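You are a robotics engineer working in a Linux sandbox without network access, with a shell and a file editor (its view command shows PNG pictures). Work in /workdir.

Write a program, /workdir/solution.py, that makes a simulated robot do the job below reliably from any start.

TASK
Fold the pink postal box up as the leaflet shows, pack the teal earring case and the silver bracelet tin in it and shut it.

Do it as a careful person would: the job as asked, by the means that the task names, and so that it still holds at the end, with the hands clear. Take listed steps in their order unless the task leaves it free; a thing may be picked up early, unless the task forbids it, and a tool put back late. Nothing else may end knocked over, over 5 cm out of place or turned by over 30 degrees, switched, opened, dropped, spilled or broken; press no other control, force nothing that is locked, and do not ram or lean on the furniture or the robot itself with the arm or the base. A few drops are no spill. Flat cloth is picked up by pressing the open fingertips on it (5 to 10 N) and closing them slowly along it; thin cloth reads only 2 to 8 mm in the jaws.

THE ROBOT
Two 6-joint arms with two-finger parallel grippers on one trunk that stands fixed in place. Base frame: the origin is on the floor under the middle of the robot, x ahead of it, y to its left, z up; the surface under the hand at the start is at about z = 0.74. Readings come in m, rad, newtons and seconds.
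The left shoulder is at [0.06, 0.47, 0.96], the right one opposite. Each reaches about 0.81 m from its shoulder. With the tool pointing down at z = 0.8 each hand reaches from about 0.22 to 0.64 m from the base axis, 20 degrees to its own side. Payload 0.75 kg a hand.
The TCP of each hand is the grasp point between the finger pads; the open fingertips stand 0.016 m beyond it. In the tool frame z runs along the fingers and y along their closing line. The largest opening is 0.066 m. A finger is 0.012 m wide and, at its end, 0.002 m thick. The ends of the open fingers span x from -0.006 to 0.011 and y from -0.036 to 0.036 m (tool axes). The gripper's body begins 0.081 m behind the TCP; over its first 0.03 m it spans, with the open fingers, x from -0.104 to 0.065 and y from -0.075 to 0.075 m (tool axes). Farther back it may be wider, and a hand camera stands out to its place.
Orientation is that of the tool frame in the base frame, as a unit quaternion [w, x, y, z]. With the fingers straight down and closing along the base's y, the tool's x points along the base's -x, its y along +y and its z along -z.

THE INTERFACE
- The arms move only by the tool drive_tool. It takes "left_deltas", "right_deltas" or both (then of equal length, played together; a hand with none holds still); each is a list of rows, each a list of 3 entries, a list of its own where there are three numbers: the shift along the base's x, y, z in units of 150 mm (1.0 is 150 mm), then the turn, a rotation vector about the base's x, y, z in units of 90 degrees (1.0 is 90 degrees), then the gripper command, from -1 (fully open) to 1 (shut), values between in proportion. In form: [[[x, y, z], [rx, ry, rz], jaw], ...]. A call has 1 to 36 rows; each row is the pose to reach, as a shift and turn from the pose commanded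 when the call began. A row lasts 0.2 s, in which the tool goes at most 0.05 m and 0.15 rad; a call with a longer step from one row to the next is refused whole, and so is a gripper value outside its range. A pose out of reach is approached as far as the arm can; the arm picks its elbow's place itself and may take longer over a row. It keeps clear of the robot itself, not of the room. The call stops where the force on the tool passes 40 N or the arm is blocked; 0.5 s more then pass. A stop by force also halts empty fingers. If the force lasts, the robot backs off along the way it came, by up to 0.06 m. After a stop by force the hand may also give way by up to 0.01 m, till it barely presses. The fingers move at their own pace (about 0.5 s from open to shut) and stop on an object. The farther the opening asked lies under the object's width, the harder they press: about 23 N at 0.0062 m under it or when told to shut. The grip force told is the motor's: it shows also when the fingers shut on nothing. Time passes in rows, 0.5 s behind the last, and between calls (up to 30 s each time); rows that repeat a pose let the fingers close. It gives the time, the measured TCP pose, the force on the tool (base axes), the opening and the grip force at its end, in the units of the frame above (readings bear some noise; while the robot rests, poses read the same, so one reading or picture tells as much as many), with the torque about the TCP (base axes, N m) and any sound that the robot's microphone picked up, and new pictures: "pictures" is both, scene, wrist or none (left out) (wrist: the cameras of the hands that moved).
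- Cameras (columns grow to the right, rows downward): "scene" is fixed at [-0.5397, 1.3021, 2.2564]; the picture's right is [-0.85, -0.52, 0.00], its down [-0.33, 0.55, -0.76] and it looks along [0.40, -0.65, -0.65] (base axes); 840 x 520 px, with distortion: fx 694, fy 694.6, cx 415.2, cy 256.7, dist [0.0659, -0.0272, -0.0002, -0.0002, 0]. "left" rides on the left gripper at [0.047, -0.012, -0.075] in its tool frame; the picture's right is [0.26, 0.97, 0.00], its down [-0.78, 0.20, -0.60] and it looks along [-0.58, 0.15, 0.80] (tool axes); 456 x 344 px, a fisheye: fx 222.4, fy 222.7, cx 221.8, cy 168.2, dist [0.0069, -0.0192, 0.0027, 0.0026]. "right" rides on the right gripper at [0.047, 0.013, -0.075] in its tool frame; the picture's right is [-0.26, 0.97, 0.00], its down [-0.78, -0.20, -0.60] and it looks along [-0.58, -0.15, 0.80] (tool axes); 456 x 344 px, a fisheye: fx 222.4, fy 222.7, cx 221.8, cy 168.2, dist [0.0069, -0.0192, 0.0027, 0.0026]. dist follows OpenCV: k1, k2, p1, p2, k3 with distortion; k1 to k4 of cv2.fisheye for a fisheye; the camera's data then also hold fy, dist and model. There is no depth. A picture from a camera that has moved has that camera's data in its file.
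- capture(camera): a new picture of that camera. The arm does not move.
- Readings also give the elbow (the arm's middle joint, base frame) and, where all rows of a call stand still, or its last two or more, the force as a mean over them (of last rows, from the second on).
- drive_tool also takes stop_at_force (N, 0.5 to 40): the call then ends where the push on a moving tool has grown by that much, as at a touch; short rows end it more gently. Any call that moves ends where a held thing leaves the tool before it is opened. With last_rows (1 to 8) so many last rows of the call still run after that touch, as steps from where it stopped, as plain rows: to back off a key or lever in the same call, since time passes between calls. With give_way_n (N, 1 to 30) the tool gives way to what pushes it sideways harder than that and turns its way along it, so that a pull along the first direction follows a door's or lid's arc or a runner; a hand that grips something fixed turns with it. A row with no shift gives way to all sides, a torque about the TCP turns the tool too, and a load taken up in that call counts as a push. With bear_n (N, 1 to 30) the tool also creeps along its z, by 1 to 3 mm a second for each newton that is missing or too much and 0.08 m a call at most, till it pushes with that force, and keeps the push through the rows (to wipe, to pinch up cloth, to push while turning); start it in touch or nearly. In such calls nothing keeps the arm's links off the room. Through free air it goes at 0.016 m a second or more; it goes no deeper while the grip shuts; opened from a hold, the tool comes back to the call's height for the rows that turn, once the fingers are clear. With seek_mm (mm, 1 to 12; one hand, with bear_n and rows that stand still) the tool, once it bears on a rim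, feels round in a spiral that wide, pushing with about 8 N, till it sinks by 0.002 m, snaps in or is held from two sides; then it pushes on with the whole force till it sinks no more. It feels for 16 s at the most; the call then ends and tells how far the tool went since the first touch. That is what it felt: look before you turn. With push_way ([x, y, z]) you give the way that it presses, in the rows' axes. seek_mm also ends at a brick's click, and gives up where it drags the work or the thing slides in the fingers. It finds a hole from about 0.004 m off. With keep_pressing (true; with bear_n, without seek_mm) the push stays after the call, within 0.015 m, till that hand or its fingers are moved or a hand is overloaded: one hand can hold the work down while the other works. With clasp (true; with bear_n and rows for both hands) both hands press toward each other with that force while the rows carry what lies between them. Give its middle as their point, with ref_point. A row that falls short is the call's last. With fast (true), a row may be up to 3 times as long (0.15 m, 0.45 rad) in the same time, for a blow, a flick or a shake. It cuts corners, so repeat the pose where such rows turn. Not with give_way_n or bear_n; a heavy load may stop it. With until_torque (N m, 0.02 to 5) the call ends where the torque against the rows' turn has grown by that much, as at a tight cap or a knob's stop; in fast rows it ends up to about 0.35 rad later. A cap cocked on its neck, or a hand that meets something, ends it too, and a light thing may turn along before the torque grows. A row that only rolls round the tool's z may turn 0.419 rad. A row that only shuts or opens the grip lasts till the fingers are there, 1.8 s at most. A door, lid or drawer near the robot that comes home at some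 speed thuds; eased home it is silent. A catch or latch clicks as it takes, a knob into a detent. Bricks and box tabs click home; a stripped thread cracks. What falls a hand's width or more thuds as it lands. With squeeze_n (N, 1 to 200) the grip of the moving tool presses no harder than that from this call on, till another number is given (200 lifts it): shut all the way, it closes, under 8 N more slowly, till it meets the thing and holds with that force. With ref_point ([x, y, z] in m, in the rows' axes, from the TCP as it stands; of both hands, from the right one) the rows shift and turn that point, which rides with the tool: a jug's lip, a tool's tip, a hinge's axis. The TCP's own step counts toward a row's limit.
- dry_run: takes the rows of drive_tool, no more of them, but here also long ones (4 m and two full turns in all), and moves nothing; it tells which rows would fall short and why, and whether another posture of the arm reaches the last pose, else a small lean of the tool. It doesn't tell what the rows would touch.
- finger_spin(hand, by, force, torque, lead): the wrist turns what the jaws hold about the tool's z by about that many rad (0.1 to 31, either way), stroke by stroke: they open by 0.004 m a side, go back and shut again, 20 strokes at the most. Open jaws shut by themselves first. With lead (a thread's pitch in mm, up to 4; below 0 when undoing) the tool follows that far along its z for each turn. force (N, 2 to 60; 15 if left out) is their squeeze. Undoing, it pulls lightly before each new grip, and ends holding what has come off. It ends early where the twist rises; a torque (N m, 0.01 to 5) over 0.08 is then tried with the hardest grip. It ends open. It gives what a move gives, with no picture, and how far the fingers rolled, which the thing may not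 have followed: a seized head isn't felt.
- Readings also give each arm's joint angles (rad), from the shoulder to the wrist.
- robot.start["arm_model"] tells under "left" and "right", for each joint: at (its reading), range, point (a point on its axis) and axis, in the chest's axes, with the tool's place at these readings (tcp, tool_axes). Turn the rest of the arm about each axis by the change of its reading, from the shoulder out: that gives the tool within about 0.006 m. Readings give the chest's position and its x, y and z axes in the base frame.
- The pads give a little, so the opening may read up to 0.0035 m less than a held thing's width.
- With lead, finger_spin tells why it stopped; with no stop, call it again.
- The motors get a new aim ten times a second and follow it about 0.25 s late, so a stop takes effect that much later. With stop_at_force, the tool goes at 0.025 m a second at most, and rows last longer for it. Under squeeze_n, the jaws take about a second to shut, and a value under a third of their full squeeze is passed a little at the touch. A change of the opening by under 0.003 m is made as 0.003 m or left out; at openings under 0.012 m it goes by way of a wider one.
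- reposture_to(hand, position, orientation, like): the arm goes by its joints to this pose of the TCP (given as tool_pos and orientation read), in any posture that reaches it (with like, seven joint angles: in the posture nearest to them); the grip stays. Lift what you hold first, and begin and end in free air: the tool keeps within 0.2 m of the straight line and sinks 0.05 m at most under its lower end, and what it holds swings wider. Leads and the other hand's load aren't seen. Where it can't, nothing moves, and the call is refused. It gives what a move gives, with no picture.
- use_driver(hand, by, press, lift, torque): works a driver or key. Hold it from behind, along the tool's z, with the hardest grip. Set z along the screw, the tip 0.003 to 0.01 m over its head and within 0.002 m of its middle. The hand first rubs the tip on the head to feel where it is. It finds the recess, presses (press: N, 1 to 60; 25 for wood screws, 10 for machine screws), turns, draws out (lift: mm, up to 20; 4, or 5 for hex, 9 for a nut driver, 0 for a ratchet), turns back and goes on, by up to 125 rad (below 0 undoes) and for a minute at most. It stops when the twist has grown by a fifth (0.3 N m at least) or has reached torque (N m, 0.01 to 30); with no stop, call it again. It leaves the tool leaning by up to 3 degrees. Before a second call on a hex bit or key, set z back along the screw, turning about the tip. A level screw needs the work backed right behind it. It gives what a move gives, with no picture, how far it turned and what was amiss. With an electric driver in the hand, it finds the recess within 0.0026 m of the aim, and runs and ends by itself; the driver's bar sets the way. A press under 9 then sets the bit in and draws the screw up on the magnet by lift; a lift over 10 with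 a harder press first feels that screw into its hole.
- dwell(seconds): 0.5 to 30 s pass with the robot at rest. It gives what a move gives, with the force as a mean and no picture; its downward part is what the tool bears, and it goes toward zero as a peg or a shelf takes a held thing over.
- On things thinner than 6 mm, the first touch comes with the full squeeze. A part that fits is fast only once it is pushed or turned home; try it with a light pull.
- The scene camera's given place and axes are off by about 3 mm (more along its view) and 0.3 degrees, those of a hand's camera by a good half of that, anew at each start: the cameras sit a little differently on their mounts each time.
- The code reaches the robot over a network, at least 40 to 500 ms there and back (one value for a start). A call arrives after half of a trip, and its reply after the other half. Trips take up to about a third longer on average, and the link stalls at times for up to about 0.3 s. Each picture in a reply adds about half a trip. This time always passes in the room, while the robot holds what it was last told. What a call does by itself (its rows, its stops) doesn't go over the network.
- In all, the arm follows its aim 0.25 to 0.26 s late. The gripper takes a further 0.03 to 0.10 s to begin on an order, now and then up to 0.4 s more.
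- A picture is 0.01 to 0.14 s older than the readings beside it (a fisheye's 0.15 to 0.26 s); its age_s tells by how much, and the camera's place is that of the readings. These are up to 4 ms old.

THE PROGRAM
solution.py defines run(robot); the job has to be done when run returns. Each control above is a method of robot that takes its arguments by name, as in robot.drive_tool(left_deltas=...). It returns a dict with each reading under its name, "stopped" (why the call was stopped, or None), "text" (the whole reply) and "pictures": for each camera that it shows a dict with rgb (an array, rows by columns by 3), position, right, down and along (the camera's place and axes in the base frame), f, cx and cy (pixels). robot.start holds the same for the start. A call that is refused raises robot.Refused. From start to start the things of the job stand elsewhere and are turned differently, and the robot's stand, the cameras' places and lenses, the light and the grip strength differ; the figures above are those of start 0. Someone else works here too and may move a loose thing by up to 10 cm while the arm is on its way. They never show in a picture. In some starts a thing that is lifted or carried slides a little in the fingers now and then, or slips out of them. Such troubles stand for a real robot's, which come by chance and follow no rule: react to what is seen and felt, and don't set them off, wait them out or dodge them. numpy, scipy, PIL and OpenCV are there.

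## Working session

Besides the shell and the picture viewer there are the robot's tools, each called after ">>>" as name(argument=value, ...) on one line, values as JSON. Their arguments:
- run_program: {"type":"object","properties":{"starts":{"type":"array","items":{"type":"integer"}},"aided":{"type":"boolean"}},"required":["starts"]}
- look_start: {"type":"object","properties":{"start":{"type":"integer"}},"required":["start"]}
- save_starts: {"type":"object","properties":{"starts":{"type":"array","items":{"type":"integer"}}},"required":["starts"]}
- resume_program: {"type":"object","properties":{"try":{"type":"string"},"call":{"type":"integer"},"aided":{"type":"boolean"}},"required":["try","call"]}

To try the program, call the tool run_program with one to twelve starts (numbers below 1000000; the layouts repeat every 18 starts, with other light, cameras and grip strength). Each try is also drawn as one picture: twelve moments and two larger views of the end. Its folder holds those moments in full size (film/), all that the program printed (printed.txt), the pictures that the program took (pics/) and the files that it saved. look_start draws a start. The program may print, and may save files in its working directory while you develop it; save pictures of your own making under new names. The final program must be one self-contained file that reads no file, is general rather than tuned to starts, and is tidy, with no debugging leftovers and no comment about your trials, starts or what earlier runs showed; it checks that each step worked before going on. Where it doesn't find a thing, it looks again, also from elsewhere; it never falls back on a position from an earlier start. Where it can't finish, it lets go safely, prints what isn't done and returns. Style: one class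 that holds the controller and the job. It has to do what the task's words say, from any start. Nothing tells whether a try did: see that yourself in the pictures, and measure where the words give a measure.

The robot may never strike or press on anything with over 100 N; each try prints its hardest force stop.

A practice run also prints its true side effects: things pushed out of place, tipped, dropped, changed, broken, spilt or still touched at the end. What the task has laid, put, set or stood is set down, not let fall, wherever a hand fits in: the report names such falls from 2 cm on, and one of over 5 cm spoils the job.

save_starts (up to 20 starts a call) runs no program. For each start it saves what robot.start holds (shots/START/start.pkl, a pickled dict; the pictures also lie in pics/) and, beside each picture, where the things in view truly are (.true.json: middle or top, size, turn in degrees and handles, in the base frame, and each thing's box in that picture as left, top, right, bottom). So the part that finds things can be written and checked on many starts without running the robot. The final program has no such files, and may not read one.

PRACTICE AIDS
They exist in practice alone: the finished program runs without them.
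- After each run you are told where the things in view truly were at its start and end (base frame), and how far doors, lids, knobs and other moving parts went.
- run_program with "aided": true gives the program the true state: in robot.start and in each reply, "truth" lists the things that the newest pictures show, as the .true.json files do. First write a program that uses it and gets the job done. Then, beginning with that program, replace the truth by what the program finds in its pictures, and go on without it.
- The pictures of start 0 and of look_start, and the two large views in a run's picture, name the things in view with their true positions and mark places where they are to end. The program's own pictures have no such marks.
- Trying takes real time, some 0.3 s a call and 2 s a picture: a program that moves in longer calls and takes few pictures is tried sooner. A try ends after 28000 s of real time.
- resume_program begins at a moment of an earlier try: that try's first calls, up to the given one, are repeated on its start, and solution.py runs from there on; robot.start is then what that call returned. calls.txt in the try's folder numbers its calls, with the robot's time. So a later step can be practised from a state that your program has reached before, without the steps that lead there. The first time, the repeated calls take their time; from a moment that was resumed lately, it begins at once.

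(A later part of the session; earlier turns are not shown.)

```bash
cd /workdir; cat src/b_arm.py
```

```text
class BoxPacker:
    def __init__(self, robot):
        self.robot, self.now = robot, robot.start
        chest, model = np.array(self.now['chest position']), robot.start['arm_model']
        self.shoulder = {h: chest + model[h]['point'][1] for h in HANDS}
        self.limits = np.array(model['right']['range'])[JOINTS]
        self.mount = {h: inv(self.reading(h)) @ camera_pose(self.now['pictures'][h]) for h in HANDS}
        self.cmd = {h: self.reading(h) for h in HANDS}       # pose last sent to the robot
        self.aim = {h: self.joints(h) for h in HANDS}        # joint angles that it was meant to give
        self.width = {h: OPEN for h in HANDS}
        self.push = {h: np.zeros(3) for h in HANDS}
        self.bias = {h: np.zeros(6) for h in HANDS}
        self.lag = {h: np.zeros(6) for h in HANDS}
        self.calib = {h: np.zeros(20) for h in HANDS}        # joint offsets, sag, arm's foot, camera's seat
        self.held = {h: False for h in HANDS}                # whether a hand holds the box down
        self.load, self.clicks = None, 0
        self.sightings, self.lens, self.blocks, self.desk, self.pad, self.items = [], {}, {}, None, None, {}
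        self.box, self.angles = None, {name: 0. for name in LINKS}
        self.loose = {}                                      # creases worked since they were seen: least and most angle
        self.peaks = {}                                      # how far creases were bent over

    # ---------------------------------------------------------------- kinematics

    def call(self, name, **args):
        reply = getattr(self.robot, name)(**args)
        if 'left_tool_pos' in reply:
            self.now = reply
        self.clicks += sum(line.count('click') for line in reply['text'].splitlines() if 'heard' in line)
        return reply

    def reading(self, h):
        q = self.now[h + '_orientation']
        return pose(self.now[h + '_tool_pos'], Rotation.from_quat([*q[1:], q[0]]).as_matrix())

    def joints(self, h):
        return np.array(self.now[h + '_joint angles'])[JOINTS]

    def fk(self, h, q):
        s = SIDE[h]
        Rz = rot(EZ * s * q[0])
        a, b = q[1] + BEND, q[1] + q[2]
        wrist = Rz @ [UPPER * np.sin(a) + FORE * np.sin(b), 0, UPPER * np.cos(a) + FORE * np.cos(b)]
        R = Rz @ rot(EY * b) @ rot(EZ * s * q[3]) @ rot(EY * q[4]) @ rot(EZ * s * q[5])
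        return pose(self.shoulder[h] + wrist + HAND * R[:, 2], R)

    def ik(self, h, T):
        """Joint angles for an array of poses; the elbow stops at straight where they are too far."""
        w = T[..., :3, 3] - HAND * T[..., :3, 2] - self.shoulder[h]
        c = np.clip(((w * w).sum(-1) - UPPER ** 2 - FORE ** 2) / (2 * UPPER * FORE), -1, 1)
        elbow = np.arccos(c)
        a = np.arctan2(np.hypot(w[..., 0], w[..., 1]), w[..., 2]) - np.arctan2(FORE * np.sin(elbow), UPPER + FORE * c)
        yaw = np.arctan2(w[..., 1], w[..., 0])
        cy, sy, cb, sb = np.cos(yaw), np.sin(yaw), np.cos(a + elbow), np.sin(a + elbow)
        forearm = np.stack([cy * cb, sy * cb, -sb, -sy, cy, 0 * cy, cy * sb, sy * sb, cb], -1)
        W = forearm.reshape(yaw.shape + (3, 3)) @ T[..., :3, :3]
        s = SIDE[h]
        return np.stack([s * yaw, a - BEND, elbow + BEND, s * np.arctan2(W[..., 1, 2], W[..., 0, 2]),
                         np.arccos(np.clip(W[..., 2, 2], -1, 1)), s * np.arctan2(W[..., 2, 1], -W[..., 2, 0])], -1)

    def jacobian(self, h, q):
        """Motion of the fingertips per joint, a row each."""
        tip = apply(self.fk(h, q), EZ * TIP)
        return np.array([apply(self.fk(h, q + 1e-4 * e), EZ * TIP) - tip for e in np.eye(6)]) / 1e-4

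    def true_pose(self, h, q, c=None):
        c = self.calib[h] if c is None else c
        reach = UPPER * np.sin(q[1] + BEND) + FORE * np.sin(q[1] + q[2])
        sag = np.array([0, c[6] * (reach - .5), c[7] * (np.sin(q[1] + q[2]) - .8), 0, 0, 0])
        S = pose(self.shoulder[h])
        return S @ nudge(c[8:14]) @ inv(S) @ self.fk(h, q + c[:6] + sag)

    def tool(self, h):
        """Where the tool truly is now."""
        q = self.joints(h)
        return shifted(self.true_pose(h, q), gap(self.reading(h), self.fk(h, q)))

    def solve(self, h, T):
        """Joint readings at which the tool truly is at T."""
        q = self.ik(h, T)
        for _ in range(2):
            q = self.ik(h, shifted(T, gap(self.fk(h, q), self.true_pose(h, q))))
        return q

    @staticmethod
    def sag(q):
        """The command beyond q that bears the arm's weight."""
        b = q[1] + q[2]
        hand = np.sin(b) * np.cos(q[4]) + np.cos(b) * np.sin(q[4]) * np.cos(q[3])
        shoulder = .042 * UPPER * np.sin(q[1] + BEND) + .0135 * np.sin(b) + .004 * hand
        return -np.array([0, shoulder, .0095 * np.sin(b) + .002 * hand, 0, .004 * hand, 0])

    # ---------------------------------------------------------------- motion

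    def rows_for(self, h, steps):
        """Commands that lead through steps of (joints, opening, push) in spite of sag and friction."""
        rows, last = [], self.cmd[h]
        for i, (q, width, push) in enumerate(steps):
            step = q - self.aim[h]
            share = np.clip(np.abs(step) / .002, 0, 1)
            self.lag[h] = self.lag[h] * (1 - share) + share * np.sign(step) * BAND
            resting = i == len(steps) - 1 and i > 1 and steps[i - 2][0] is q
            load = self.jacobian(h, q) @ push / STIFF if push.any() else 0
            T = self.fk(h, q + self.lag[h] * (not resting) + self.sag(q) + self.bias[h] + load)
            d = gap(T, last)
            n = int(max(np.linalg.norm(d[:3]) / .049, np.linalg.norm(d[3:]) / .147)) + 1
            rows += [(shifted(last, d * j / n), width) for j in range(1, n + 1)]
            last, self.aim[h], self.push[h] = T, q, push
        return rows

    def send(self, tracks, **options):
        """One call that plays rows of (commanded pose, opening)."""
        for h, rows in tracks.items():
            deltas = [(gap(T, self.cmd[h]), width) for T, width in rows]
            options[h + '_deltas'] = [[(d[:3] / .15).tolist(), (d[3:] / (np.pi / 2)).tolist(),
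                                       float(np.clip(1 - 2 * width / OPEN, -1, 1))] for d, width in deltas]
            self.cmd[h], self.width[h] = rows[-1]
        reply = self.call('drive_tool', **options)
        if reply['stopped']:
            self.cmd = {h: self.reading(h) for h in HANDS}
        return reply

    def play(self, tracks, **options):
        """Drive one or both arms through their steps."""
        tracks = {h: self.rows_for(h, steps) for h, steps in tracks.items()}
        while True:
            n = min(36, max(map(len, tracks.values())))
            before, last = dict(self.cmd), all(len(rows) <= n for rows in tracks.values())
            reply = self.send({h: (rows + rows[-1:] * n)[:n] for h, rows in tracks.items()}, **(options if last else {}))
            stopped = reply['stopped'] or ''
            if 'left the tool' in stopped and not self.load:
                row = int(re.search(r'row (\d+)', stopped)[1])
                for h in HANDS:
                    self.command(h, tracks[h][min(row, len(tracks[h])) - 1][0] if h in tracks else before[h])
                tracks = {h: rows[row:] or rows[-1:] for h, rows in tracks.items()}
            elif stopped or 'short' in reply['text']:
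                raise Stuck(stopped or 'the arm fell short')
            elif last:
                return reply
            else:
                tracks = {h: rows[n:] or rows[-1:] for h, rows in tracks.items()}

    def line(self, h, ways, speed):
        """Steps along straight lines through ways of (true pose, opening, push)."""
        steps, last = [], (self.true_pose(h, self.aim[h]), self.width[h], self.push[h])
        for T, width, push in ways:
            d = gap(T, last[0])
            n = int(max(np.linalg.norm(d[:3]) / (speed * .2), np.linalg.norm(d[3:]) / min(.12, speed * 2),
                        abs(width - last[1]) / (speed * .4))) + 1
            for t in np.arange(1, n + 1) / n:
                steps.append((self.solve(h, shifted(last[0], d * t)), last[1] + t * (width - last[1]),
                              last[2] + t * (push - last[2])))
            last = T, width, push
        return steps

    def follow(self, h, ways, speed=.08, rest=2, **options):
        steps = self.line(h, ways, speed)
        return self.play({h: steps + steps[-1:] * rest}, **options)

    def move(self, h, T, speed=.08, width=None, push=(0, 0, 0), **options):
        return self.follow(h, [(T, self.width[h] if width is None else width, np.array(push, float))], speed, **options)

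    def swing(self, h, postures, width=None):
        """Steps through postures by the joints."""
        qs = [self.aim[h]]
        for q in postures:
            q0 = qs[-1]
            n = int((np.abs(q - q0) / [.12, .12, .12, .14, .14, .2]).max()) + 2
            qs += [q0 + (q - q0) * (1 - np.cos(np.pi * i / n)) / 2 for i in range(1, n + 1)]
        steps = [(q, self.width[h] if width is None else width, np.zeros(3)) for q in qs[1:]]
        return steps + steps[-1:] * 2

    def command(self, h, T):
        """Go to a commanded pose by the robot's own means, which makes that command known."""
        x = Rotation.from_matrix(T[:3, :3]).as_quat()
        self.cmd[h] = T
        self.call('reposture_to', hand=h, position=T[:3, 3].tolist(), orientation=[x[3], *x[:3]],
                  like=np.insert(self.ik(h, T), 2, 0).tolist())

    def sync(self, h, q):
        self.aim[h], self.lag[h], self.bias[h], self.push[h] = q, np.zeros(6), np.zeros(6), np.zeros(3)
        self.command(h, self.fk(h, q + self.sag(q)))

    def settle(self, h, tol=1 * MM, tries=2):
        """In free air: correct what the arm is still off its aim."""
        q = self.aim[h]
        for _ in range(tries):
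            if np.linalg.norm(gap(self.fk(h, q), self.reading(h))[:3]) < tol:
                break
            at = self.ik(h, self.reading(h))
            self.bias[h] = np.clip(self.bias[h] + (q - at) * np.abs(self.lag[h] / BAND), -.02, .02)
            self.aim[h] = at
            self.play({h: [(q, self.width[h], np.zeros(3))] * 3})
        if np.linalg.norm(gap(self.fk(h, q), self.reading(h))[:3]) > 8 * MM:
            raise Stuck('the hand does not get to its place')
```

```bash
cd /workdir; cat src/c_plan.py
```

```text
    # ---------------------------------------------------------------- planning

    def balls(self, h, T, width):
        """Middles and radii of the balls that stand for hand and forearm at an array of poses."""
        hand, q = hand_balls(T, width), self.ik(h, T)
        yaw, a = SIDE[h] * q[..., 0], q[..., 1] + BEND
        elbow = self.shoulder[h] + UPPER * np.stack([np.cos(yaw) * np.sin(a), np.sin(yaw) * np.sin(a), np.cos(a)], -1)
        wrist = hand[..., -1:, :]
        forearm = wrist + np.array([[.18], [.36], [.55]]) * (elbow[..., None, :] - wrist)
        return np.concatenate([hand, forearm], -2), np.r_[BALLS[:, 3], .04, .04, .04]

    def room_clearance(self, P, r):
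        """Least distance of the balls from the robot's platform and the things that stand about."""
        d = box_distance(P, np.array([-1, -.62, .785]), np.array([.18, .62, .835])) - .012
        for T, low, high in self.blocks.values():
            d = np.minimum(d, box_distance(apply(inv(T), P), low, high))
        return (d - r).min(-1)

    def off_desk(self, P):
        """How far points lie outside the part of the desk that things were seen to stand on."""
        return np.maximum(0, (P[..., :2] @ self.desk[:, :2].T + self.desk[:, 2]).max(-1))

    def posture_cost(self, q):
        """Zero for easy postures; grows toward full stretch, a straight wrist and the joints' ends."""
        room = np.minimum(q - self.limits[:, 0], self.limits[:, 1] - q).min(-1)
        return (np.maximum(0, .95 - q[..., 2]) / .3) ** 4 + (np.maximum(0, .7 - q[..., 4]) / .2) ** 4 \
            + (np.maximum(0, .35 - room) / .15) ** 4

    def task(self, paths, costs, widths, states, touching):
        """Of N paths of K poses (box frame), those that keep clear of the card in its K states.
        Balls nearer to the tip than 'touching' may meet it."""
        far, picks = BALLS[:, 2] < TIP - touching, np.arange(len(paths))
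        P, card = hand_balls(paths, widths)[..., far, :], np.ones(len(paths))
        for k, state in enumerate(states):
            card = np.minimum(card, card_clearance(P[picks, k % len(widths)], BALLS[far, 3], {**self.angles, **state}))
            total = costs[picks] + (np.maximum(0, .006 - card) / .005) ** 2
            picks, card, total = (a[total < total.min() + 6] for a in (picks, card, total))
        return Task(paths[picks], total, widths, picks)

    def holds(self, spots, states=({},)):
        """Ways to press the shut fingers on flat card at spots (x, y in mm, cost)."""
        grid = np.array(list(product(range(len(spots)), (10, 22, 34, 44, 54), range(0, 360, 20), range(0, 360, 45))))
        spot = np.array(spots, float)[grid[:, 0]]
        R = turn(EZ, grid[:, 2]) @ turn(-EY, grid[:, 1]) @ DOWN @ turn(EZ, grid[:, 3])
        T = by_tip(np.c_[spot[:, :2] * MM, np.full(len(spot), CARD)], R)
        return self.task(T[:, None], spot[:, 2] + (grid[:, 1] / 55) ** 2, np.zeros(1), states, .012)

    def stretch(self, h, box, task):
        q = self.ik(h, box @ task.paths)
        return task.costs + self.posture_cost(q).max(1) + 100 * (np.abs(np.diff(q, axis=1)) > 2).any((1, 2))

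    def ranked(self, h, box, task):
        """The task's paths that suit hand h, best first, and their costs."""
        cost = self.stretch(h, box, task)
        i = np.argsort(cost)[:900]
        room = self.room_clearance(*self.balls(h, box @ task.paths[i], task.widths)).min(1)
        cost = cost[i] + (np.maximum(0, .02 - room) / .01) ** 2
        return i[np.argsort(cost)], np.sort(cost)

    def crowding(self, h, T, widths, g, U, width):
        """Cost of hand h's N paths against hand g's M poses."""
        (A, ra), (B, rb) = self.balls(h, T, widths), self.balls(g, U, width)
        return (np.maximum(0, .035 - apart(A.reshape(len(A), -1, 3), np.tile(ra, A.shape[1]), B, rb)) / .01) ** 2

    def choose(self, box, task, partner=None, coupling=None):
        """The best hand and path for a task, with the other hand's path for its part in it."""
        plans = []
        for h in HANDS:
            top, cost = (a[:40] for a in self.ranked(h, box, task))
            if partner is None or cost[0] > 20:
                plans.append(Plan(cost[0], h, top[0], 0))
                continue
            fair, other = (np.r_[a[:40], a[40:700:6]] for a in self.ranked(OTHER[h], box, partner))
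            total = cost[:, None] + other + (0 if coupling is None else coupling[top][:, fair]) \
                + self.crowding(h, box @ task.paths[top], task.widths, OTHER[h], box @ partner.paths[fair, -1], partner.widths[-1])
            i, j = np.unravel_index(np.argmin(total), total.shape)
            plans.append(Plan(total[i, j], h, top[i], fair[j]))
        return min(plans)

    def places(self, task, partner):
        """Where the box can be slid to, as steps (x, y, yaw), and what it costs to do the task there."""
        turns = np.radians(np.arange(-72, 73, 12)) if self.handles() else [0.]
        steps = np.array(list(product(np.arange(-.18, .19, .02), np.arange(-.3, .31, .03), turns)))
        rim = np.concatenate([apply(f, o) for f, o in zip(panel_frames(self.angles).values(), FINE_OUTLINES)])[::2]
        borne = np.array([[0, 0, 0], [0, .06, 0]] + [apply(t.paths[0, 0], EZ * TIP) for t in (task, partner) if t])
        cost = 1.5 + np.hypot(*steps[:, :2].T) / .2 + np.abs(steps[:, 2]) / 1.2
        cost += (self.off_desk(apply(slid(self.box, steps), borne)) / np.where(borne[:, 2] < .01, .012, 1)).max(1) ** 2
        steps, cost = steps[cost < 6], cost[cost < 6]
        least = min(.015, self.room_clearance(apply(self.box, rim), 0) - .002)
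        for share in (1, .7, .4, .15):
            clear = self.room_clearance(apply(slid(self.box, steps * share), rim), 0) > (.015 if share == 1 else least)
            steps, cost = steps[clear], cost[clear]
        return steps, cost

    def better_place(self, limit, task, partner, coupling):
        """A step of the box after which the task costs less than the limit, the step counted."""
        steps, way = self.places(task, partner)
        boxes, best = slid(self.box, steps), None
        few = [Task(t.paths[i], t.costs[i], t.widths, i) for t in (task, partner) if t
               for i in [np.arange(len(t.costs))[::len(t.costs) // (250 // len(t.widths)) + 1]]]
        guess = np.array([min(sum(self.stretch(g, box, t).min() for g, t in zip((h, OTHER[h]), few)) for h in HANDS) for box in boxes])
        excess = np.zeros(len(steps))
        for _ in range(min(20, len(steps))):
            i = np.argmin(guess + way + excess)
            if guess[i] + way[i] + excess[i] > limit + .5:
                break
            cost = self.choose(boxes[i], task, partner, coupling).cost
            if cost + way[i] < limit and self.choose(self.box, self.carrying(steps[i])).cost < 6:
                limit, best = cost + way[i], steps[i]
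            excess = np.maximum(excess, min(cost - guess[i], 6) * np.exp(-(((steps - steps[i]) / [.05, .07, .3]) ** 2).sum(1)))
            excess[i] = np.inf
        return best

    def arrange(self, task, partner=None, coupling=None):
        """Plan a task; first slide the box to where the hands get at it well."""
        plan = self.choose(self.box, task, partner, coupling)
        for _ in range(4):
            step = self.better_place(min(plan.cost, 14), task, partner, coupling) if plan.cost > 3 else None
            if step is None:
                break
            self.slide(step)
            plan = self.choose(self.box, task, partner, coupling)
        self.note('plan', plan)
        if plan.cost > 12:
            raise Stuck('no way for the hands to get at the box')
        return plan

    def route(self, h, goal, width=None):
        """Steps through free air to a posture, round the box and the other arm."""
        here, widest, g = self.aim[h], max(self.width[h], width or 0), OTHER[h]
        B, rb = self.balls(g, self.true_pose(g, self.aim[g])[None], self.width[g])

        def drawn(q, up, back):
            A = self.fk(h, q)
            return self.ik(h, pose(A[:3, 3] + EZ * up + back * unit((self.shoulder[h] - A[:3, 3]) * [1, 1, 0]), A[:3, :3]))

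        best = (np.inf,)
        for extra, via in enumerate([[]] + [[drawn(here, *d), drawn(goal, *d)] for d in ((.05, .03), (.1, .12), (.16, .05))]
                                    + [[drawn(here, .1, .03), PARK, drawn(goal, .1, .03)]]):
            steps = self.swing(h, via + [goal], width)
            qs = np.array([step[0] for step in steps])
            P, r = self.balls(h, np.array([self.true_pose(h, q) for q in qs]), widest)
            d = np.array([self.room_clearance(P, r), card_clearance(apply(inv(self.box), P), r, self.angles) - .03 * bool(self.load),
                          apart(P, r, B, rb)[:, 0] - .01])
            lack = np.minimum(np.minimum(d[:, 0], d[:, -1]), .025) - d.min(1)
            cost = .2 * extra + (max(0, lack.max()) / .008) ** 2 + 10 * (qs[:, 4].min() < .35)
            if cost < best[0]:
                best = cost, steps
            if best[0] < .2 * extra + .2:
                break
        self.note('route', best[0])
        return best[1]

    def travel(self, h, T, width=None, **options):
        self.let_go(h)
        g = OTHER[h]
        if not self.held[g] and self.crowding(h, T[None, None], self.width[h], g, self.tool(g)[None], self.width[g])[0, 0] > .3:
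            self.park(g)
        return self.play({h: self.route(h, self.solve(h, T), width)}, **options)

    def park(self, h):
        self.let_go(h)
        if np.abs(self.aim[h] - PARK).max() > .1:
            self.play({h: self.route(h, PARK)})

    def let_go(self, h):
        if self.held[h]:
            self.held[h] = False
            T = self.true_pose(h, self.aim[h])
            self.follow(h, [(raised(T, up), 0., np.zeros(3)) for up in (.002, .012, .08)], rest=0)

    def hold(self, h, U, force):
        """Press the box on the table with the shut fingers, at a pose in the box frame."""
        self.travel(h, raised(self.box @ U, .08), 0., pictures='wrist')
        self.look(h)
        T = self.box @ U
        self.move(h, raised(T, .008))
        self.settle(h, 2 * MM)
        self.follow(h, [(T, 0., np.zeros(3))] * 2 + [(T, 0., -force * EZ)], .03, 3)
        self.held[h] = True
```

```bash
cd /workdir; cat src/d_fold.py
```

```text
    # ---------------------------------------------------------------- folding

    def run_stroke(self, h, ways, speed=.06, rest=2):
        """Follow ways of (pose, opening, push) that are given in the box frame."""
        return self.follow(h, [(self.box @ T, width, self.box[:3, :3] @ push) for T, width, push in ways], speed, rest)

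    def stroke_task(self, stroke, ways, states, touching):
        return self.task(np.stack([way[0] for way in ways], 1), stroke.costs, np.array([way[1] for way in ways]), states, touching)

    def begin(self, stroke, marks, states, touching, spots, force=22, askew=0.):
        """Plan a stroke, hold the box down with one hand, and bring the other over the first mark."""
        task, holds = self.stroke_task(stroke, [mark() for mark in marks], states, touching), self.holds(spots, states)
        along = apply(inv(stroke.frame) @ holds.paths[:, 0], EZ * TIP)[:, 0, 1] / MM
        plan = self.arrange(task, holds, askew * (np.float32(along - stroke.grid[task.picks, :1]) / 35) ** 2)
        h, stroke.pick = plan.hand, task.picks[plan.path]
        self.note('stroke', stroke.grid[stroke.pick], holds.paths[plan.other, 0])
        self.hold(OTHER[h], holds.paths[plan.other, 0], force)
        T, width, _ = marks[0]()
        self.travel(h, self.box @ raised(T, .07), width, pictures='wrist')
        self.look(h)
        return h

    def peak(self, name, angle, goal, first):
        """How far to bend a crease over: a second time by as much more as it sprang back too far."""
        return self.peaks[name] + np.clip((goal - angle) / .65, 0, 18) if name in self.peaks else first

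    def handles(self):
        """The walls that the box can be taken by."""
        return ['front'] if self.angles['inner'] > 80 else [name for name in ('side+', 'side-') if self.angles[name] > 70]

    def carrying(self, step):
        """Ways to slide the box by a step: by a wall that stands or, while it is flat, under a fingertip."""
        strokes = {wall: Stroke(CREASES[wall], (-30, 0, 30), (0, 10, -10)) for wall in self.handles()}
        ways = [stroke.at(-3.4 if wall == 'front' else 35 / np.tan(np.radians(self.angles[wall])), 42, finger=0, depth=16)[0]
                for wall, stroke in strokes.items()]
        grips = self.task(np.concatenate(ways)[:, None], np.concatenate([stroke.costs for stroke in strokes.values()]),
                          np.array([.04]), [{}], .06) if ways else self.holds([(0, 30, 0)])
        moves = inv(slid(self.box)) @ slid(self.box, np.outer(np.linspace(0, 1, 5), step))
        return grips._replace(paths=moves @ grips.paths, widths=np.resize(grips.widths, 5))

    def slide(self, step):
        task = self.carrying(step)
        plan = self.choose(self.box, task)
        h, path = plan.hand, task.paths[plan.path]
        self.note('slide', plan, step)
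        self.park(OTHER[h])
        if self.handles():
            self.travel(h, self.box @ raised(path[0], .06), .04, pictures='wrist')
            self.look(h)
            self.move(h, self.box @ path[0])
            self.settle(h, 2 * MM)
            self.move(h, self.box @ path[0], .1, 0., rest=4)
            path = raised(self.box @ path, .002)
            self.follow(h, [(T, 0., np.zeros(3)) for T in path], .07)
            self.box = slid(self.box, step)
            self.follow(h, [(T, .04, np.zeros(3)) for T in (path[-1], path[-1], raised(path[-1], .07))], .1)
        else:
            self.hold(h, path[0], 10)
            self.follow(h, [(T, 0., -10 * EZ) for T in self.box @ path], .05)
            self.box = slid(self.box, step)
        self.inspect(.012)

    def tip(self, h, stroke):
        """Where the working fingertip is, in mm out from the stroke's crease and up."""
        T = inv(self.box @ stroke.frame) @ self.tool(h)
        return (T[:3, 3] - by_tip(np.zeros(3), T[:3, :3], stroke.y)[:3, 3])[::2] / MM

    def lift_edge(self, h, stroke, edge, peak):
        """Slide a fingertip off the edge of flat card, push on that edge and take it up by friction."""
        stroke.offset = np.zeros(2)
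        self.run_stroke(h, [stroke.at(edge - 8, 12)])
        self.settle(h)
        self.run_stroke(h, [stroke.at(edge - 8, 1.5), stroke.at(edge - 8, 0, push=(0, -10))], .03, 3)
        top = self.tip(h, stroke)[1]
        for out in np.arange(edge, edge + 16, 2.):
            self.run_stroke(h, [stroke.at(out, top - 1.5, push=(2, -10))], .02, 1)
            level = self.tip(h, stroke)[1]
            if level < top - 1.6:
                break
        stroke.offset[1] = level + 1.5
        down = 4
        for _ in range(3):
            self.run_stroke(h, [stroke.at(edge, -1.5, push=(-7, -down))], .01, 3)
            out, up = self.tip(h, stroke)
            if up < level + .7 and out < edge + 3:
                break
            down += 3 if up > level + .7 else -3
        stroke.offset[0] = np.clip(out + 1 - edge, -4, 4)
        self.run_stroke(h, [stroke.at(edge, -1.5, push=(-7, 0))]
                        + [stroke.arc(a, edge, 7 + a / 25, lower=1.5) for a in np.linspace(4, peak, 9)], .04, 0)
        self.show('lift', h, stroke.y)
        self.run_stroke(h, [stroke.arc(peak, edge + 20), stroke.arc(20, edge + 24)])

    def fold_flap(self, names, stations, spots, goal, first, press):
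        """Fold a flap over so far that it springs back to the goal; it may bend at two creases that lie close."""
        frame = CREASES[names[0]].copy()
        frame[:3, 3] = np.mean([CREASES[name][:3, 3] for name in names], 0)
        length = (OUTLINES[names[-1]][:, 0].max() + np.linalg.norm((CREASES[names[-1]] - frame)[:3, 3])) / MM

        def bent():
            return sum(self.angles[name] for name in names)

        stroke, peak = Stroke(frame, stations, (10, 17, 3)), self.peak(names[0], bent(), goal, first)
        angles = np.maximum([0, 45, 90, (90 + peak) / 2, peak], bent() - 22)
        h = self.begin(stroke, [lambda a=a: stroke.arc(a, length - 12 * (a > angles[0])) for a in angles],
                       [{names[0]: max(a, bent())} for a in angles], .08, spots, askew=len(stations) > 1)
        for _ in range(4):
            if bent() < 12:
                self.loose[names[0]], self.angles[names[0]] = (0, 35), 22.
                self.lift_edge(h, stroke, length, 50 + 10 * (len(names) - 1))
                self.look(h)
        if bent() < 12:
            raise Stuck('the flap does not come up')
        low = max(bent() - 22, 3)
        self.loose.update({name: (0, 110) for name in names})
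        self.loose.update({name: (-45, 0) for name in LINKS if PANELS[name][0] == names[0] and 'ear' in name})
        self.run_stroke(h, [stroke.arc(low, length + 12)])
        self.run_stroke(h, [stroke.arc(low, length - 4), stroke.arc(low + 9, length - 13), stroke.arc(low + 27, length - 16)], .04, 0)
        over = [stroke.arc(a, length - 12) for a in np.linspace(max(50, low + 30), peak, 8)]
        for _ in range(2 if press else 1):
            self.run_stroke(h, over + [stroke.arc(peak, length - 12, along=press)], .08, 8)
            self.show('over', h, stroke.y)
            self.run_stroke(h, over[::-1], .12, 0)
        self.peaks[names[0]], self.angles[names[0]] = peak, goal
        self.run_stroke(h, [stroke.arc(50, length + 20), stroke.arc(70, length + 60)], .1, 0)

    def fold_ear(self, name, goal, first):
        """Grip an ear from above and turn it about its crease till it lies on its side wall."""
        stroke = Stroke(panel_frames(self.angles)[name], (0,), (0,), (-24, -16, -8, 0, 8, 16))
        up = np.sign(stroke.frame[2, 1])

        def grip(angle, width=0., height=0.):
            _, _, lean, flip = stroke.grid[stroke.pick].T
            R = turn(EZ, up * lean) @ turn(EX, 90 * up) @ turn(EZ, 90 + 90 * flip)
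            T = pose(np.array([34, up * (8 + height), 0]) * MM - R @ np.array([4.5 * MM, 0, TIP]), R)
            return stroke.frame @ pose(R=turn(-EY, angle)) @ T, width * MM, np.zeros(3)

        start = self.angles[name]
        peak = self.peak(name, start, goal, first)
        marks = np.linspace(start, peak, 6)
        h = self.begin(stroke, [lambda a=a: grip(a, 36 * (a == start)) for a in marks], [{name: a} for a in marks], .06,
                       [(x, y, 0) for x in (-50, -25, 0, 25, 50) for y in (-30, 0, 30)], 16)
        self.loose[name] = (start, 110)
        self.run_stroke(h, [grip(start, 36, 30), grip(start, 36)], .1)
        self.settle(h, 2 * MM)
        self.run_stroke(h, [grip(start)], .1, 4)
        self.show('grip', h)
        over = [grip(a) for a in np.linspace(start, peak, 12)]
        self.run_stroke(h, over[:7], .1, 0)
        for _ in range(2):
            self.run_stroke(h, over[7:], .1, 10)
            self.show('over', h)
            self.run_stroke(h, over[:6:-1], .1, 0)
        self.peaks[name], self.angles[name] = peak, goal
        self.run_stroke(h, [grip(goal + 4), grip(goal + 4, 20), grip(goal + 4, 20, 60)], .1, 0)

    def raise_front(self):
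        """Grip the standing inner wall and pull the front wall up by it."""
        stroke = Stroke(CREASES['front'], (-15, 0, 15), (0, 8, -8))

        def grip(front, width=0., up=0.):
            return stroke.at(58 * np.cos(np.radians(front)) + 2, 58 * np.sin(np.radians(front)) + 55 + up,
                             width=width, finger=0, depth=16)

        h = self.begin(stroke, [lambda: grip(0, OPEN / MM), lambda: grip(45), lambda: grip(88)],
                       [{'front': a, 'top': 90 - a, 'inner': 0} for a in (0, 45, 88)], .06, FLOOR_BACK)
        self.loose.update(front=(0, 70), top=(30, 100))
        self.run_stroke(h, [grip(0, OPEN / MM)], .1)
        self.run_stroke(h, [grip(0)], .1, 4)
        self.show('grip', h)
        self.run_stroke(h, [grip(a, 0, -a / 30) for a in np.linspace(0, 97, 9)], .06, 4)
        self.show('up', h)
        self.run_stroke(h, [grip(75), grip(60), grip(50)], .08, 0)
        self.run_stroke(h, [grip(50, 20), grip(50, 20, 40)], .1, 0)
        self.angles.update(front=48., top=62.)

    def lock_front(self):
        """Push the front wall upright, roll the inner wall over the ears and pinch its tabs into their slots."""
        stroke = Stroke(CREASES['front'], (-15, 0, 15), (0,))

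        roll = [(115, 30, 45, 56), (52, 29, 45, 58), (42, 31, 45, 52), (33, 36, 45, 46), (18, 45, 42, 48), (2, 47, 35, 54),
                (3, 46, 19, 56), (4, 38, 8, 56), (4, 28, 2, 52), (3, 17, 0, 42), (2, 10, 0, 32), (2, 10, 0, 26)]
        marks = [lambda p=p: stroke.at(*p) for p in roll[:1] + roll[1::2]]
        states = [{}] + [{'front': f, 'top': t, 'inner': i} for f, t, i in ((55, 70, 6), (60, 80, 6), (90, 70, 6), (90, 90, 15), (90, 90, 60), (90, 90, 75))]
        h = self.begin(stroke, marks, states, .085, FLOOR_BACK)
        self.loose.update(front=(45, 90), inner=(10, 90), top=(60, 100))
        for p in roll:
            self.run_stroke(h, [stroke.at(*p)], .05, 1)
            self.show('roll', h, stroke.y)
        for _ in range(2):
            self.run_stroke(h, [stroke.at(4, 5, 0, 28)], .05)
            self.settle(h)
            self.run_stroke(h, [stroke.at(-3.4, 5, 0, 0)], .05, 5)
            self.show('pinch', h)
        self.run_stroke(h, [stroke.at(14, 20, 0, 35), stroke.at(14, 110, 0, 35)], .08, 0)
        self.angles.update({name: 90. for name in ('front', 'top', 'inner', 'front ear+', 'front ear-')})

    def raise_back(self):
        """Grip the lid's flap and pull the back wall upright by it."""
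        stroke = Stroke(CREASES['back'], (-20, 0, 20), (0,), (-25, -12, 0, 12, 25))
        flap = self.angles['flap']

        def grip(back, width=0., up=0.):
            a, bent = np.radians(back), flap + 15 - back / 2
            return stroke.at(171.3 * np.cos(a), 171.3 * np.sin(a), 90 - back - bent, width, finger=0, depth=-16 - up)

        marks = (0, 30, 55, 78)
        h = self.begin(stroke, [lambda a=a: grip(a, 50 * (a == 0)) for a in marks], [{'back': a} for a in marks], .08,
                       [(x, y, 0) for x in (-30, 0, 30) for y in (-10, 10)], 16)
        self.loose.update(back=(0, 50), flap=(30, 70))
        self.run_stroke(h, [grip(0, 50, 45), grip(0, 50)], .1)
        self.settle(h, 2 * MM)
        self.run_stroke(h, [grip(0)], .1, 4)
        self.run_stroke(h, [grip(a) for a in np.linspace(0, 80, 12)], .08, 8)
        self.show('up', h)
        self.run_stroke(h, [grip(a) for a in np.linspace(70, 38, 4)], .08, 0)
        self.run_stroke(h, [grip(38, 30), grip(38, 30, 60)], .1, 0)
        self.angles['back'] = 28.

    @staticmethod
    def lid_push(stroke, back, lid, s, ramp=45., force=0.):
        """Way with a fingertip on the lid's outer face, s mm from its crease."""
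        a, b = np.radians(back), np.radians(back + lid)
        return stroke.at(58 * np.cos(a) + s * np.cos(b) + 2 * np.sin(b), 58 * np.sin(a) + s * np.sin(b) - 2 * np.cos(b),
                         ramp, 0, (-force * np.sin(b), force * np.cos(b)))

    def pack(self, name, x):
        """Take a thing by its sides and set it down on the box's floor."""
        item = inv(self.box) @ self.items[name]
        grid = np.array(list(product(range(0, 360, 90 if name == 'case' else 15), (90, 270), range(-30, 31, 10))), float)
        lean = DOWN @ turn(EY, grid[:, 2])
        pick = item @ by_tip(EZ * .003, turn(EZ, grid[:, 0]) @ lean)
        place = by_tip(np.array([x, 3, 6]) * MM, turn(EZ, grid[:, 1] + 90) @ lean)
        paths = np.stack([pick, raised(pick, .09), raised(place, .1), raised(place, .05), place], 1)
        h, i, _ = self.choose(paths, (grid[:, 2] / 20) ** 2, np.array([OPEN, .056, .056, .056, .062]), [self.angles] * 5, .03)
        self.note('pack', h, grid[i], None)
        pick, place = self.box @ pick[i], self.box @ place[i]
        self.park(OTHER[h])
        self.travel(h, raised(pick, .06), OPEN)
        self.move(h, raised(pick, .025))
        self.settle(h)
        self.move(h, pick, .04)
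        self.move(h, pick, width=0., speed=.3, rest=4)
        self.show('grip', h)
        self.load = name
        self.move(h, raised(pick, .09))
        self.show('up', h)
        self.travel(h, raised(place, .1))
        self.settle(h)
        self.move(h, raised(place, .008))
        self.settle(h)
        self.move(h, place, .02, push=(0, 0, -3))
        self.show('down', h)
        self.load = None
        self.move(h, place, width=.063, speed=.3, rest=3)
        self.move(h, raised(place, .12))
        self.look(h)
        self.show('done', h)

    def shut(self):
        """One hand pushes the lid over and backs the box; the other tucks the flap in behind the front wall."""
        stroke, tuck = Stroke(CREASES['back'], (-20, 0, 20), (0,)), Stroke(CREASES['front'], (-20, 0, 20), (35, 25, 45))

        def push(*p):
            return self.lid_push(stroke, *p)

        def finger(lid, flap, radius=38.):
            a, b = np.radians(90 - lid), np.radians(90 - lid - flap)
            return tuck.at(-123 + 113.3 * np.cos(a) + radius * np.cos(b) - 3.5 * np.sin(b),
                           58 + 113.3 * np.sin(a) + radius * np.sin(b) + 3.5 * np.cos(b), width=0)

        back, bent, lid = self.angles['back'], self.angles['lid'], 58
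        path = [(back - 10, bent, 135, 50), (back - 8, bent, 98, 55), (45, bent, 80, 55), (60, bent + 2, 55, 55, 1), (75, bent + 4, 48, 55, 2),
                (90, bent + 6, 46, 50, 4), (91, 25, 46, 45, 8), (91, 42, 52, 40, 7), (91, lid, 60, 38, 6)]
        ways = [push(*p) for p in path]
        h, stroke.pick, _ = self.choose(np.stack([w[0] for w in ways], 1), stroke.costs, np.array([w[1] for w in ways]),
                                        [self.angles] * 2 + [{**self.angles, 'back': p[0], 'lid': p[1]} for p in path[2:]], .1)
        self.note('shut', h, stroke.grid[stroke.pick], None)
        g = OTHER[h]
        marks = [(57, 20), (57, 50), (57, 80), (57, 100), (57, 112), (65, 113, 32), (73, 108, 24)]
        ways = [tuck.at(3, 51, 15, 0)] + [finger(*m) for m in marks]
        _, tuck.pick, _ = self.choose(np.stack([w[0] for w in ways], 1), tuck.costs, np.zeros(len(ways)),
                                      [{**self.angles, 'back': 90, 'lid': m[0], 'flap': max(m[1], self.angles['flap'])} for m in marks[:1] + marks], .03, hands=(g,))
        self.note('tuck', g, tuck.grid[tuck.pick], None)
        self.park(h)
        self.travel(g, self.box @ tuck.at(30, 100, 15, 0)[0], 0.)
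        self.run_stroke(g, [tuck.at(20, 51, 15, 0), tuck.at(3, 51, 15, 0)])
        self.settle(g)
        self.travel(h, self.box @ push(*path[0])[0], 0.)
        for p in path:
            self.run_stroke(h, [push(*p)], .08, 1)
            self.show('push', h)
        for _ in range(3):
            self.look(h)
            self.show('lid', h)
            if abs(self.angles['lid'] - 57) < 3:
                break
            lid += 57 - self.angles['lid']
            self.run_stroke(h, [push(91, lid, 60, 38, 3)], .04)
        self.show('left', g)
        self.tuck_flap(h, g, stroke, tuck)

    def tuck_flap(self, h, g, stroke, tuck):
        def push(*p):
            return self.lid_push(stroke, *p)

        def finger(lid, flap, radius=38., force=0.):
            a, b = np.radians(90 - lid), np.radians(90 - lid - flap)
            return tuck.at(-123 + 113.3 * np.cos(a) + radius * np.cos(b) - 3.5 * np.sin(b),
                           58 + 113.3 * np.sin(a) + radius * np.sin(b) + 3.5 * np.cos(b), None, 0, (force * np.sin(b), -force * np.cos(b)))

        self.run_stroke(g, [tuck.at(50, 55, 15, 0), tuck.at(70, 130, 0, 0), finger(57, 20)])
        self.run_stroke(g, [finger(57, 50), finger(57, 80, 38, 4), finger(57, 100, 38, 5)], .05)
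        self.look(g)
        self.show('tuck', g)
        self.run_stroke(g, [tuck.at(-9, 77, None, 0, (-5, 0))], .03)
        self.show('low', g)
        T, _, _ = push(91, 67, 60, 33)
        self.run_stroke(h, [(T, 0., -9 * EZ)], .02, 3)
        for out in np.arange(-11, -26, -2):
            self.look(g)
            self.show('step', g)
            self.show('step', h, cam=g)
            if self.angles['lid'] > 67.5:
                break
            self.run_stroke(g, [tuck.at(out, 77, None, 0, (-5, 0))], .02)
        self.run_stroke(g, [tuck.at(20, 90, width=0), tuck.at(30, 150, width=0)], .08)
        self.show('out', g)
        for p in ((80, 62, 28), (88, 66, 22), (94, 70, 20)):
            self.run_stroke(h, [(push(91, *p)[0], 0., -9 * EZ)], .04, 4)
            self.show('shut', h, cam=g)
        self.run_stroke(h, [stroke.at(-70, 85, 20, 0), stroke.at(-50, 160, 20, 0)], .06)
        self.show('free', h)
        self.call('dwell', seconds=20)
        self.show('later', h, cam='left right')
```

```bash
cd /workdir; cat src/e_look.py src/f_job.py
```

```text
    # ---------------------------------------------------------------- seeing

    def camera(self, h, q, c=None):
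        c = self.calib[h] if c is None else c
        return self.true_pose(h, q, c) @ self.mount[h] @ nudge(c[14:])

    def view(self, h):
        """What hand h's camera shows now, with the robot masked out."""
        pic = (self.now.get('pictures') or {}).get(h) or self.call('capture', camera=h)['pictures'][h]
        q, g = self.ik(h, camera_pose(pic) @ inv(self.mount[h])), OTHER[h]
        view = View(pic, self.camera(h, q), h, q)
        fingers = [apply(self.true_pose(h, q), (FINGER + EY * self.now[h + '_grip_width'] / 2) * [1, k, 1]) for k in (1, -1)]
        view.hide_robot(fingers, *self.balls(g, self.tool(g), self.now[g + '_grip_width']))
        return view

    def match_box(self, views, middle, span, yaws, cell):
        pieces = [apply(f, o) for f, o in zip(panel_frames(self.angles).values(), FINE_OUTLINES)]
        return match(views, [(lambda view: view.card, TABLE, pieces)], middle, span, yaws, cell, .03,
                     views[0].T[:3, 3] - [*middle, TABLE])

    def match_near(self, view, span, turns):
        return self.match_box([view], self.box[:2, 3], span, heading(self.box) + np.radians(np.linspace(-turns, turns, 17)), .004)[0]

    @staticmethod
    def match_leaflet(views):
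        """The leaflet is known by its rows of pink drawings and its foot, whose middle is its place."""
        rows = ((.045, (-.1, .1), .07), (.135, (-.15, -.05, .05, .15), .055), (.215, (-.15, -.05, .05, .15), .055))
        layers = [(lambda view: view.card, TABLE + v * np.cos(LEAFLET_LEAN),
                   [oblong(u, v * np.sin(LEAFLET_LEAN), size, .035) for u in us]) for v, us, size in rows]
        layers.append((lambda view: -2 * view.wood, TABLE, [oblong(0, .03, LEAFLET[0], .06)]))
        return match(views, layers, (.55, 0), (.4, .65), np.radians(np.arange(-180, 0, 3)), .007, .025)

    @staticmethod
    def match_pad(views):
        layers = [(quality, TABLE + PAD[2], [oblong(0, 0, *PAD[:2])])
                  for quality in (lambda view: np.where(view.dark, 1, -view.wood), lambda view: view.teal)]
        return match(views, layers, (.55, 0), (.33, .65), np.radians(np.arange(0, 180, 4)), .005, .025)

    def survey(self):
        """Find the blank, the leaflet and the pad, and learn the arms' errors from views of the blank."""
        for h in HANDS:
            T = self.reading(h)
            self.sync(h, self.ik(h, raised(T, max(0, 1.08 - T[2, 3]))))
        views = []
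        for gazes in (((.3, .22, 20, 28), (.28, .19, 0, 0), (.3, .42, -25, 20), (.3, .42, 0, 0)),
                      ((.36, .45, 40, 10), (.4, .3, -50, 0), (.22, .25, -10, -8), (.3, .42, -10, 35))):
            for x, y, yaw, tilt in gazes:
                aims = {h: pose((x, -SIDE[h] * y, 1.1), turn(EZ, -SIDE[h] * yaw) @ turn(-EY, tilt) @ DOWN) for h in HANDS}
                self.play({h: self.swing(h, [self.ik(h, T)], OPEN) for h, T in aims.items()}, pictures='wrist')
                views += [self.view(h) for h in HANDS]
            self.box, contrast = self.match_box(views, (.45, 0), (.3, .55), np.radians(np.arange(0, 360, 5)), .008)
            if contrast > .5 and self.match_pad(views)[1] > .25 and self.match_leaflet(views)[1] > .25:
                break
        if contrast < .3:
            raise Stuck('the blank is not to be seen')
        self.calibrate([sighting for view in views for sighting in self.sight(view, .006)])
        self.mark_out(views, .035)
        for view in views[-2:]:
            self.lens[view.hand], view.cover = view, view.hidden
        self.study()
        self.mark_out(views, .008)

    def mark_out(self, views, margin):
        """Note what the hands and the box must keep off, and what is known to be desk."""
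        for view in views:
            view.T = self.camera(view.hand, view.q)
        (self.pad, _), (leaflet, contrast) = self.match_pad(views), self.match_leaflet(views)
        self.note('marks', self.pad, _, leaflet, contrast)
        self.blocks['pad'] = self.pad, -np.r_[PAD[:2], 0] / 2 - margin / 2, np.r_[PAD[:2], .054] / 2 + margin / 2
        corners = [apply(self.box, oblong(0, 0, .19, .14)), apply(self.box, [.17 * EY]), apply(self.pad, oblong(0, 0, *PAD[:2]))]
        if contrast > .2:
            half = LEAFLET[0] / 2
            self.blocks['leaflet'] = leaflet @ pose(R=rot(-EX * LEAFLET_LEAN)), \
                np.array([-half, 0, 0]) - margin, np.array([half, .17, LEAFLET[1]]) + margin
            corners.append(apply(leaflet, oblong(0, .05, 2 * half, .1)))
        self.desk = ConvexHull(np.concatenate(corners)[:, :2]).equations

    def viewpoints(self, target, distances):
        """Hand poses (box frame) whose camera has the target in the clear part of its picture."""
        tilt, azimuth, roll, distance = np.array(list(product((5, 20, 35, 50), range(0, 360, 30), range(0, 360, 30), distances))).T
        R = turn(EZ, azimuth) @ turn(EY, tilt) @ DOWN @ turn(EZ, roll)
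        T = pose(target - R @ unit([-.35, 0, 1]) * distance[:, None], R)
        return self.task(np.stack([T, raised(T, -.03)], 1), np.zeros(len(T)), np.full(2, OPEN), [{}, {}], 0)

    def study(self):
        """Calibrate on close views of the flat blank from postures that differ much; it must lie still meanwhile."""
        for _ in range(3):
            sightings, spots = [], self.viewpoints(np.array([0, .03, 0]), (.13, .16, .2))
            for h in HANDS:
                self.park(OTHER[h])
                i, cost = self.ranked(h, self.box, spots)
                poses = self.box @ spots.paths[i[cost < cost[0] + 1], 0]
                q, chosen = self.ik(h, poses) * [2, 2, 2, 1, 1, .5], [0]
                for _ in range(6):
                    chosen.append(np.linalg.norm(q[:, None] - q[chosen], axis=2).min(1).argmax())
                for k in sorted(chosen, key=lambda k: q[k, 5]):
                    self.travel(h, poses[k], OPEN, pictures='wrist')
                    sightings += self.sight(self.view(h), .004)
            if sightings:
                view, seen, _ = max(sightings[:4], key=lambda sighting: np.linalg.det(sighting[2]))
                self.travel(view.hand, self.true_pose(view.hand, view.q), OPEN, pictures='wrist')
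                again = self.sight(self.view(view.hand), .004)
                shift = [gap(v.T @ inv(s), view.T @ inv(seen))[:2] for v, s, _ in again]
                self.note('still', shift, [s[0].hand[0] for s in sightings])
                if again and np.linalg.norm(shift) < .005:
                    return self.calibrate(sightings)
            for h in HANDS:
                self.park(h)
            self.box = self.match_box([self.view(h) for h in HANDS], self.box[:2, 3], .15,
                                      heading(self.box) + np.radians(np.arange(-45, 46, 3)), .006)[0]
        raise Stuck('the blank cannot be measured')

    def sight(self, view, off):
        """Where the flat blank shows a view's camera to have stood (box frame), and the weight of that."""
        doubt = np.r_[[1e-5] * (len(NAMES) + 2), [off] * 3, [6 * off] * 3]
        fit = max((fit_box([view], box, self.angles, doubt) for box in (self.box, self.match_near(view, .05, 9))),
                  key=lambda fit: fit.score)
        self.note('sight', view, fit)
        if fit.share < .6 or fit.count < 40:
            return []
        seen = inv(fit.box) @ fit.cameras[0]
        floor = np.array([.0007] * 3 + [.002] * 3) * max(1, seen[2, 3] / .25) ** 2
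        spread = np.linalg.inv(fit.info[-6:, -6:] - .99 * np.diag(doubt[-6:] ** -2)) + np.diag(floor ** 2)
        return [(view, seen, np.linalg.inv(np.linalg.cholesky(spread)))]

    def calibrate(self, sightings):
        """Fit the errors of both arms, and the blank's place, to the sightings of this and of earlier places."""
        self.sightings.append((self.box, sightings))
        scale = np.r_[CALIB_DOUBT, CALIB_DOUBT, [.05, .05, .2] * len(self.sightings)]

        def unpack(x):
            steps = (x * scale)[40:].reshape(-1, 3)
            return dict(zip(HANDS, (x * scale)[:40].reshape(2, 20))), [slid(box, s) for (box, _), s in zip(self.sightings, steps)]

        def errors(x):
            calib, boxes = unpack(x)
            return np.concatenate([x] + [weight @ gap(self.camera(view.hand, view.q, calib[view.hand]), box @ seen)
                                         for box, (_, group) in zip(boxes, self.sightings) for view, seen, weight in group])

        fit = least_squares(errors, np.zeros(len(scale)), loss='soft_l1', f_scale=2, max_nfev=12)
        self.calib, boxes = unpack(fit.x)
        self.box = boxes[-1]
        self.note('calib', fit.fun[len(scale):])

    def doubt(self, slack, views=0):
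        """How far the box's place, its angles and the cameras may be off."""
        angles = [12 if name in self.loose else 2 if self.angles[name] else .01 for name in NAMES[1:]]
        return np.r_[slack, slack, 6 * slack, np.radians(angles), ([.0015] * 3 + [.007] * 3) * views]

    def estimate(self, views, box, slack):
        """The box's pose and angles that fit the views best; loose creases are tried over their whole range."""
        doubt = self.doubt(slack, len(views))
        best = fit_box(views, box, self.angles, doubt)
        for name, (low, high) in self.loose.items():
            for guess in np.linspace(low, high, int((high - low) / 20) + 2):
                if abs(guess - best.angles[name]) > 12:
                    best = max(best, fit_box(views, best.box, {**best.angles, name: guess}, doubt), key=lambda fit: fit.score)
        return best

    def look(self, h, slack=.004):
        """Take the box's pose as hand h sees it; that cancels what is left of the arm's error."""
        view = self.view(h)
        fit = self.estimate([view], self.box, slack)
        self.note('look', [view], fit)
        if fit.share < .45 and fit.count > 10 * fit.share:
            raise Stuck('the box is not where it was')
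        self.box = view.T @ inv(fit.cameras[0]) @ fit.box
        self.angles.update({name: fit.angles[name] for name in self.loose})

    def overlook(self, distances):
        """Views of both hands from where the box's place and its loose creases show best."""
        frames, known = box_frames(self.box, self.angles), np.diag(self.doubt(.002) ** -2.)
        middles = {name: apply(f, o.mean(0)) for name, f, o in zip(NAMES, frames, FINE_OUTLINES)}
        spots = self.viewpoints(apply(inv(self.box), np.mean([middles[name] for name in ['floor', *self.loose]], 0)), distances)
        for h in HANDS:
            self.let_go(h)
        first = min(HANDS, key=lambda h: self.tool(h)[2, 3])
        for h in (first, OTHER[first]):
            i, cost = (a[:500:8] for a in self.ranked(h, self.box, spots))
            poses, infos = self.box @ spots.paths[i, 0], []
            if h != first:
                cost = cost + 4 * self.crowding(h, poses[:, None], OPEN, first, self.tool(first)[None], OPEN)[:, 0]
            for T in poses:
                _, _, ends, J, _ = self.lens[h].slopes(frames, T @ self.mount[h])
                infos.append(known + (J.T * np.where(ends, .1, .03)) @ J)
            k = np.argmax(np.linalg.slogdet(infos)[1] - 3 * cost - .4 * np.abs(self.ik(h, poses) - self.aim[h]).max(1))
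            self.travel(h, poses[k], OPEN)
            known = infos[k]
        return [self.view(h) for h in HANDS]

    def inspect(self, slack=.008):
        """Measure the box's place and angles afresh; look again from farther off where it does not show as thought."""
        for distances in ((.16, .21), (.26, .31), (.2, .36)):
            views = self.overlook(distances)
            fit = self.estimate(views, self.box, slack)
            if fit.share < .7:
                fit = max([fit] + [self.estimate(views, self.match_near(view, .13, 40), .01) for view in views],
                          key=lambda fit: fit.score)
            self.note('inspect', views, fit)
            if fit.share > .4:
                self.box, self.angles = fit.box, {name: a if abs(a) > 2.5 else 0. for name, a in fit.angles.items()}
            if fit.share > .6:
                self.loose = {}
                return
        raise Stuck('the box cannot be made out')

    # ---------------------------------------------------------------- the job

    def recover(self):
        """After a stop: make the commands known again and draw both hands back from the card."""
        for h in HANDS:
            self.held[h] = False
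            self.sync(h, self.ik(h, self.reading(h)))
        for h in sorted(HANDS, key=lambda h: -self.tool(h)[2, 3]):
            T = self.tool(h)
            if T[2, 3] < TABLE + .2:
                width = max(self.now[h + '_grip_width'], .015)
                self.follow(h, [(U, width, np.zeros(3)) for U in (T, T, raised(T @ pose(-.04 * EZ), .01), raised(T @ pose(-.06 * EZ), .06))])

    def achieve(self, what, done, action, tries=5):
        """Do a step, and do it again until it is seen to have worked."""
        for _ in range(tries):
            if done():
                return
            self.note('step', what)
            try:
                action()
            except Stuck as trouble:
                print(f'{what}: {trouble}')
                self.recover()
            self.inspect()
        if not done():
            raise Stuck(f'{what} did not work')

    def steps(self):
        """The leaflet's steps: what is to be done, the test of it, and the action."""
        def reaches(least, *names):
            return lambda: sum(self.angles[name] for name in names) >= least

        far = sorted(((1, '+'), (-1, '-')), key=lambda side: -side[0] * self.box[0, 0])
        for k, mark in far:
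            spots = [(-k * x, y, 0) for x in (5, 30, 55) for y in (-40, -20, 0, 20, 40)]
            yield 'raising a side', reaches(83, 'side' + mark), \
                partial(self.fold_flap, ['side' + mark], (-40, -20, 0, 20, 40), spots, 86, 153, 6)
        for (_, mark), (ear, least, goal, first) in product(far[::-1], (('back ear', 78, 90, 162), ('front ear', 68, 79, 142))):
            yield 'turning an ear in', reaches(least, ear + mark), partial(self.fold_ear, ear + mark, goal, first)
        yield 'creasing the inner wall', reaches(80, 'top', 'inner'), \
            partial(self.fold_flap, ['top', 'inner'], (-8, 0, 8), FLOOR_BACK, 92, 165, 6)
        yield 'raising the front wall', reaches(35, 'front'), self.raise_front
        yield 'locking the inner wall', lambda: reaches(255, 'front', 'top', 'inner')() and self.angles['front'] > 84, self.lock_front
        for k, mark in far:
            spots = [(-k * x, y, 0) for x in (-10, 20, 50) for y in (140, 160, 180, 200, 220)]
            yield 'raising a wing', reaches(88, 'wing' + mark), partial(self.fold_flap, ['wing' + mark], [20 * k], spots, 96, 160, 4)
        spots = [(x, y, 0) for x in (-30, 0, 30) for y in (135, 150, 165)]
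        yield 'raising the flap', reaches(42, 'flap'), partial(self.fold_flap, ['flap'], (-30, -15, 0, 15, 30), spots, 52, 105, 0)
        yield 'raising the back wall', reaches(15, 'back'), self.raise_back
```

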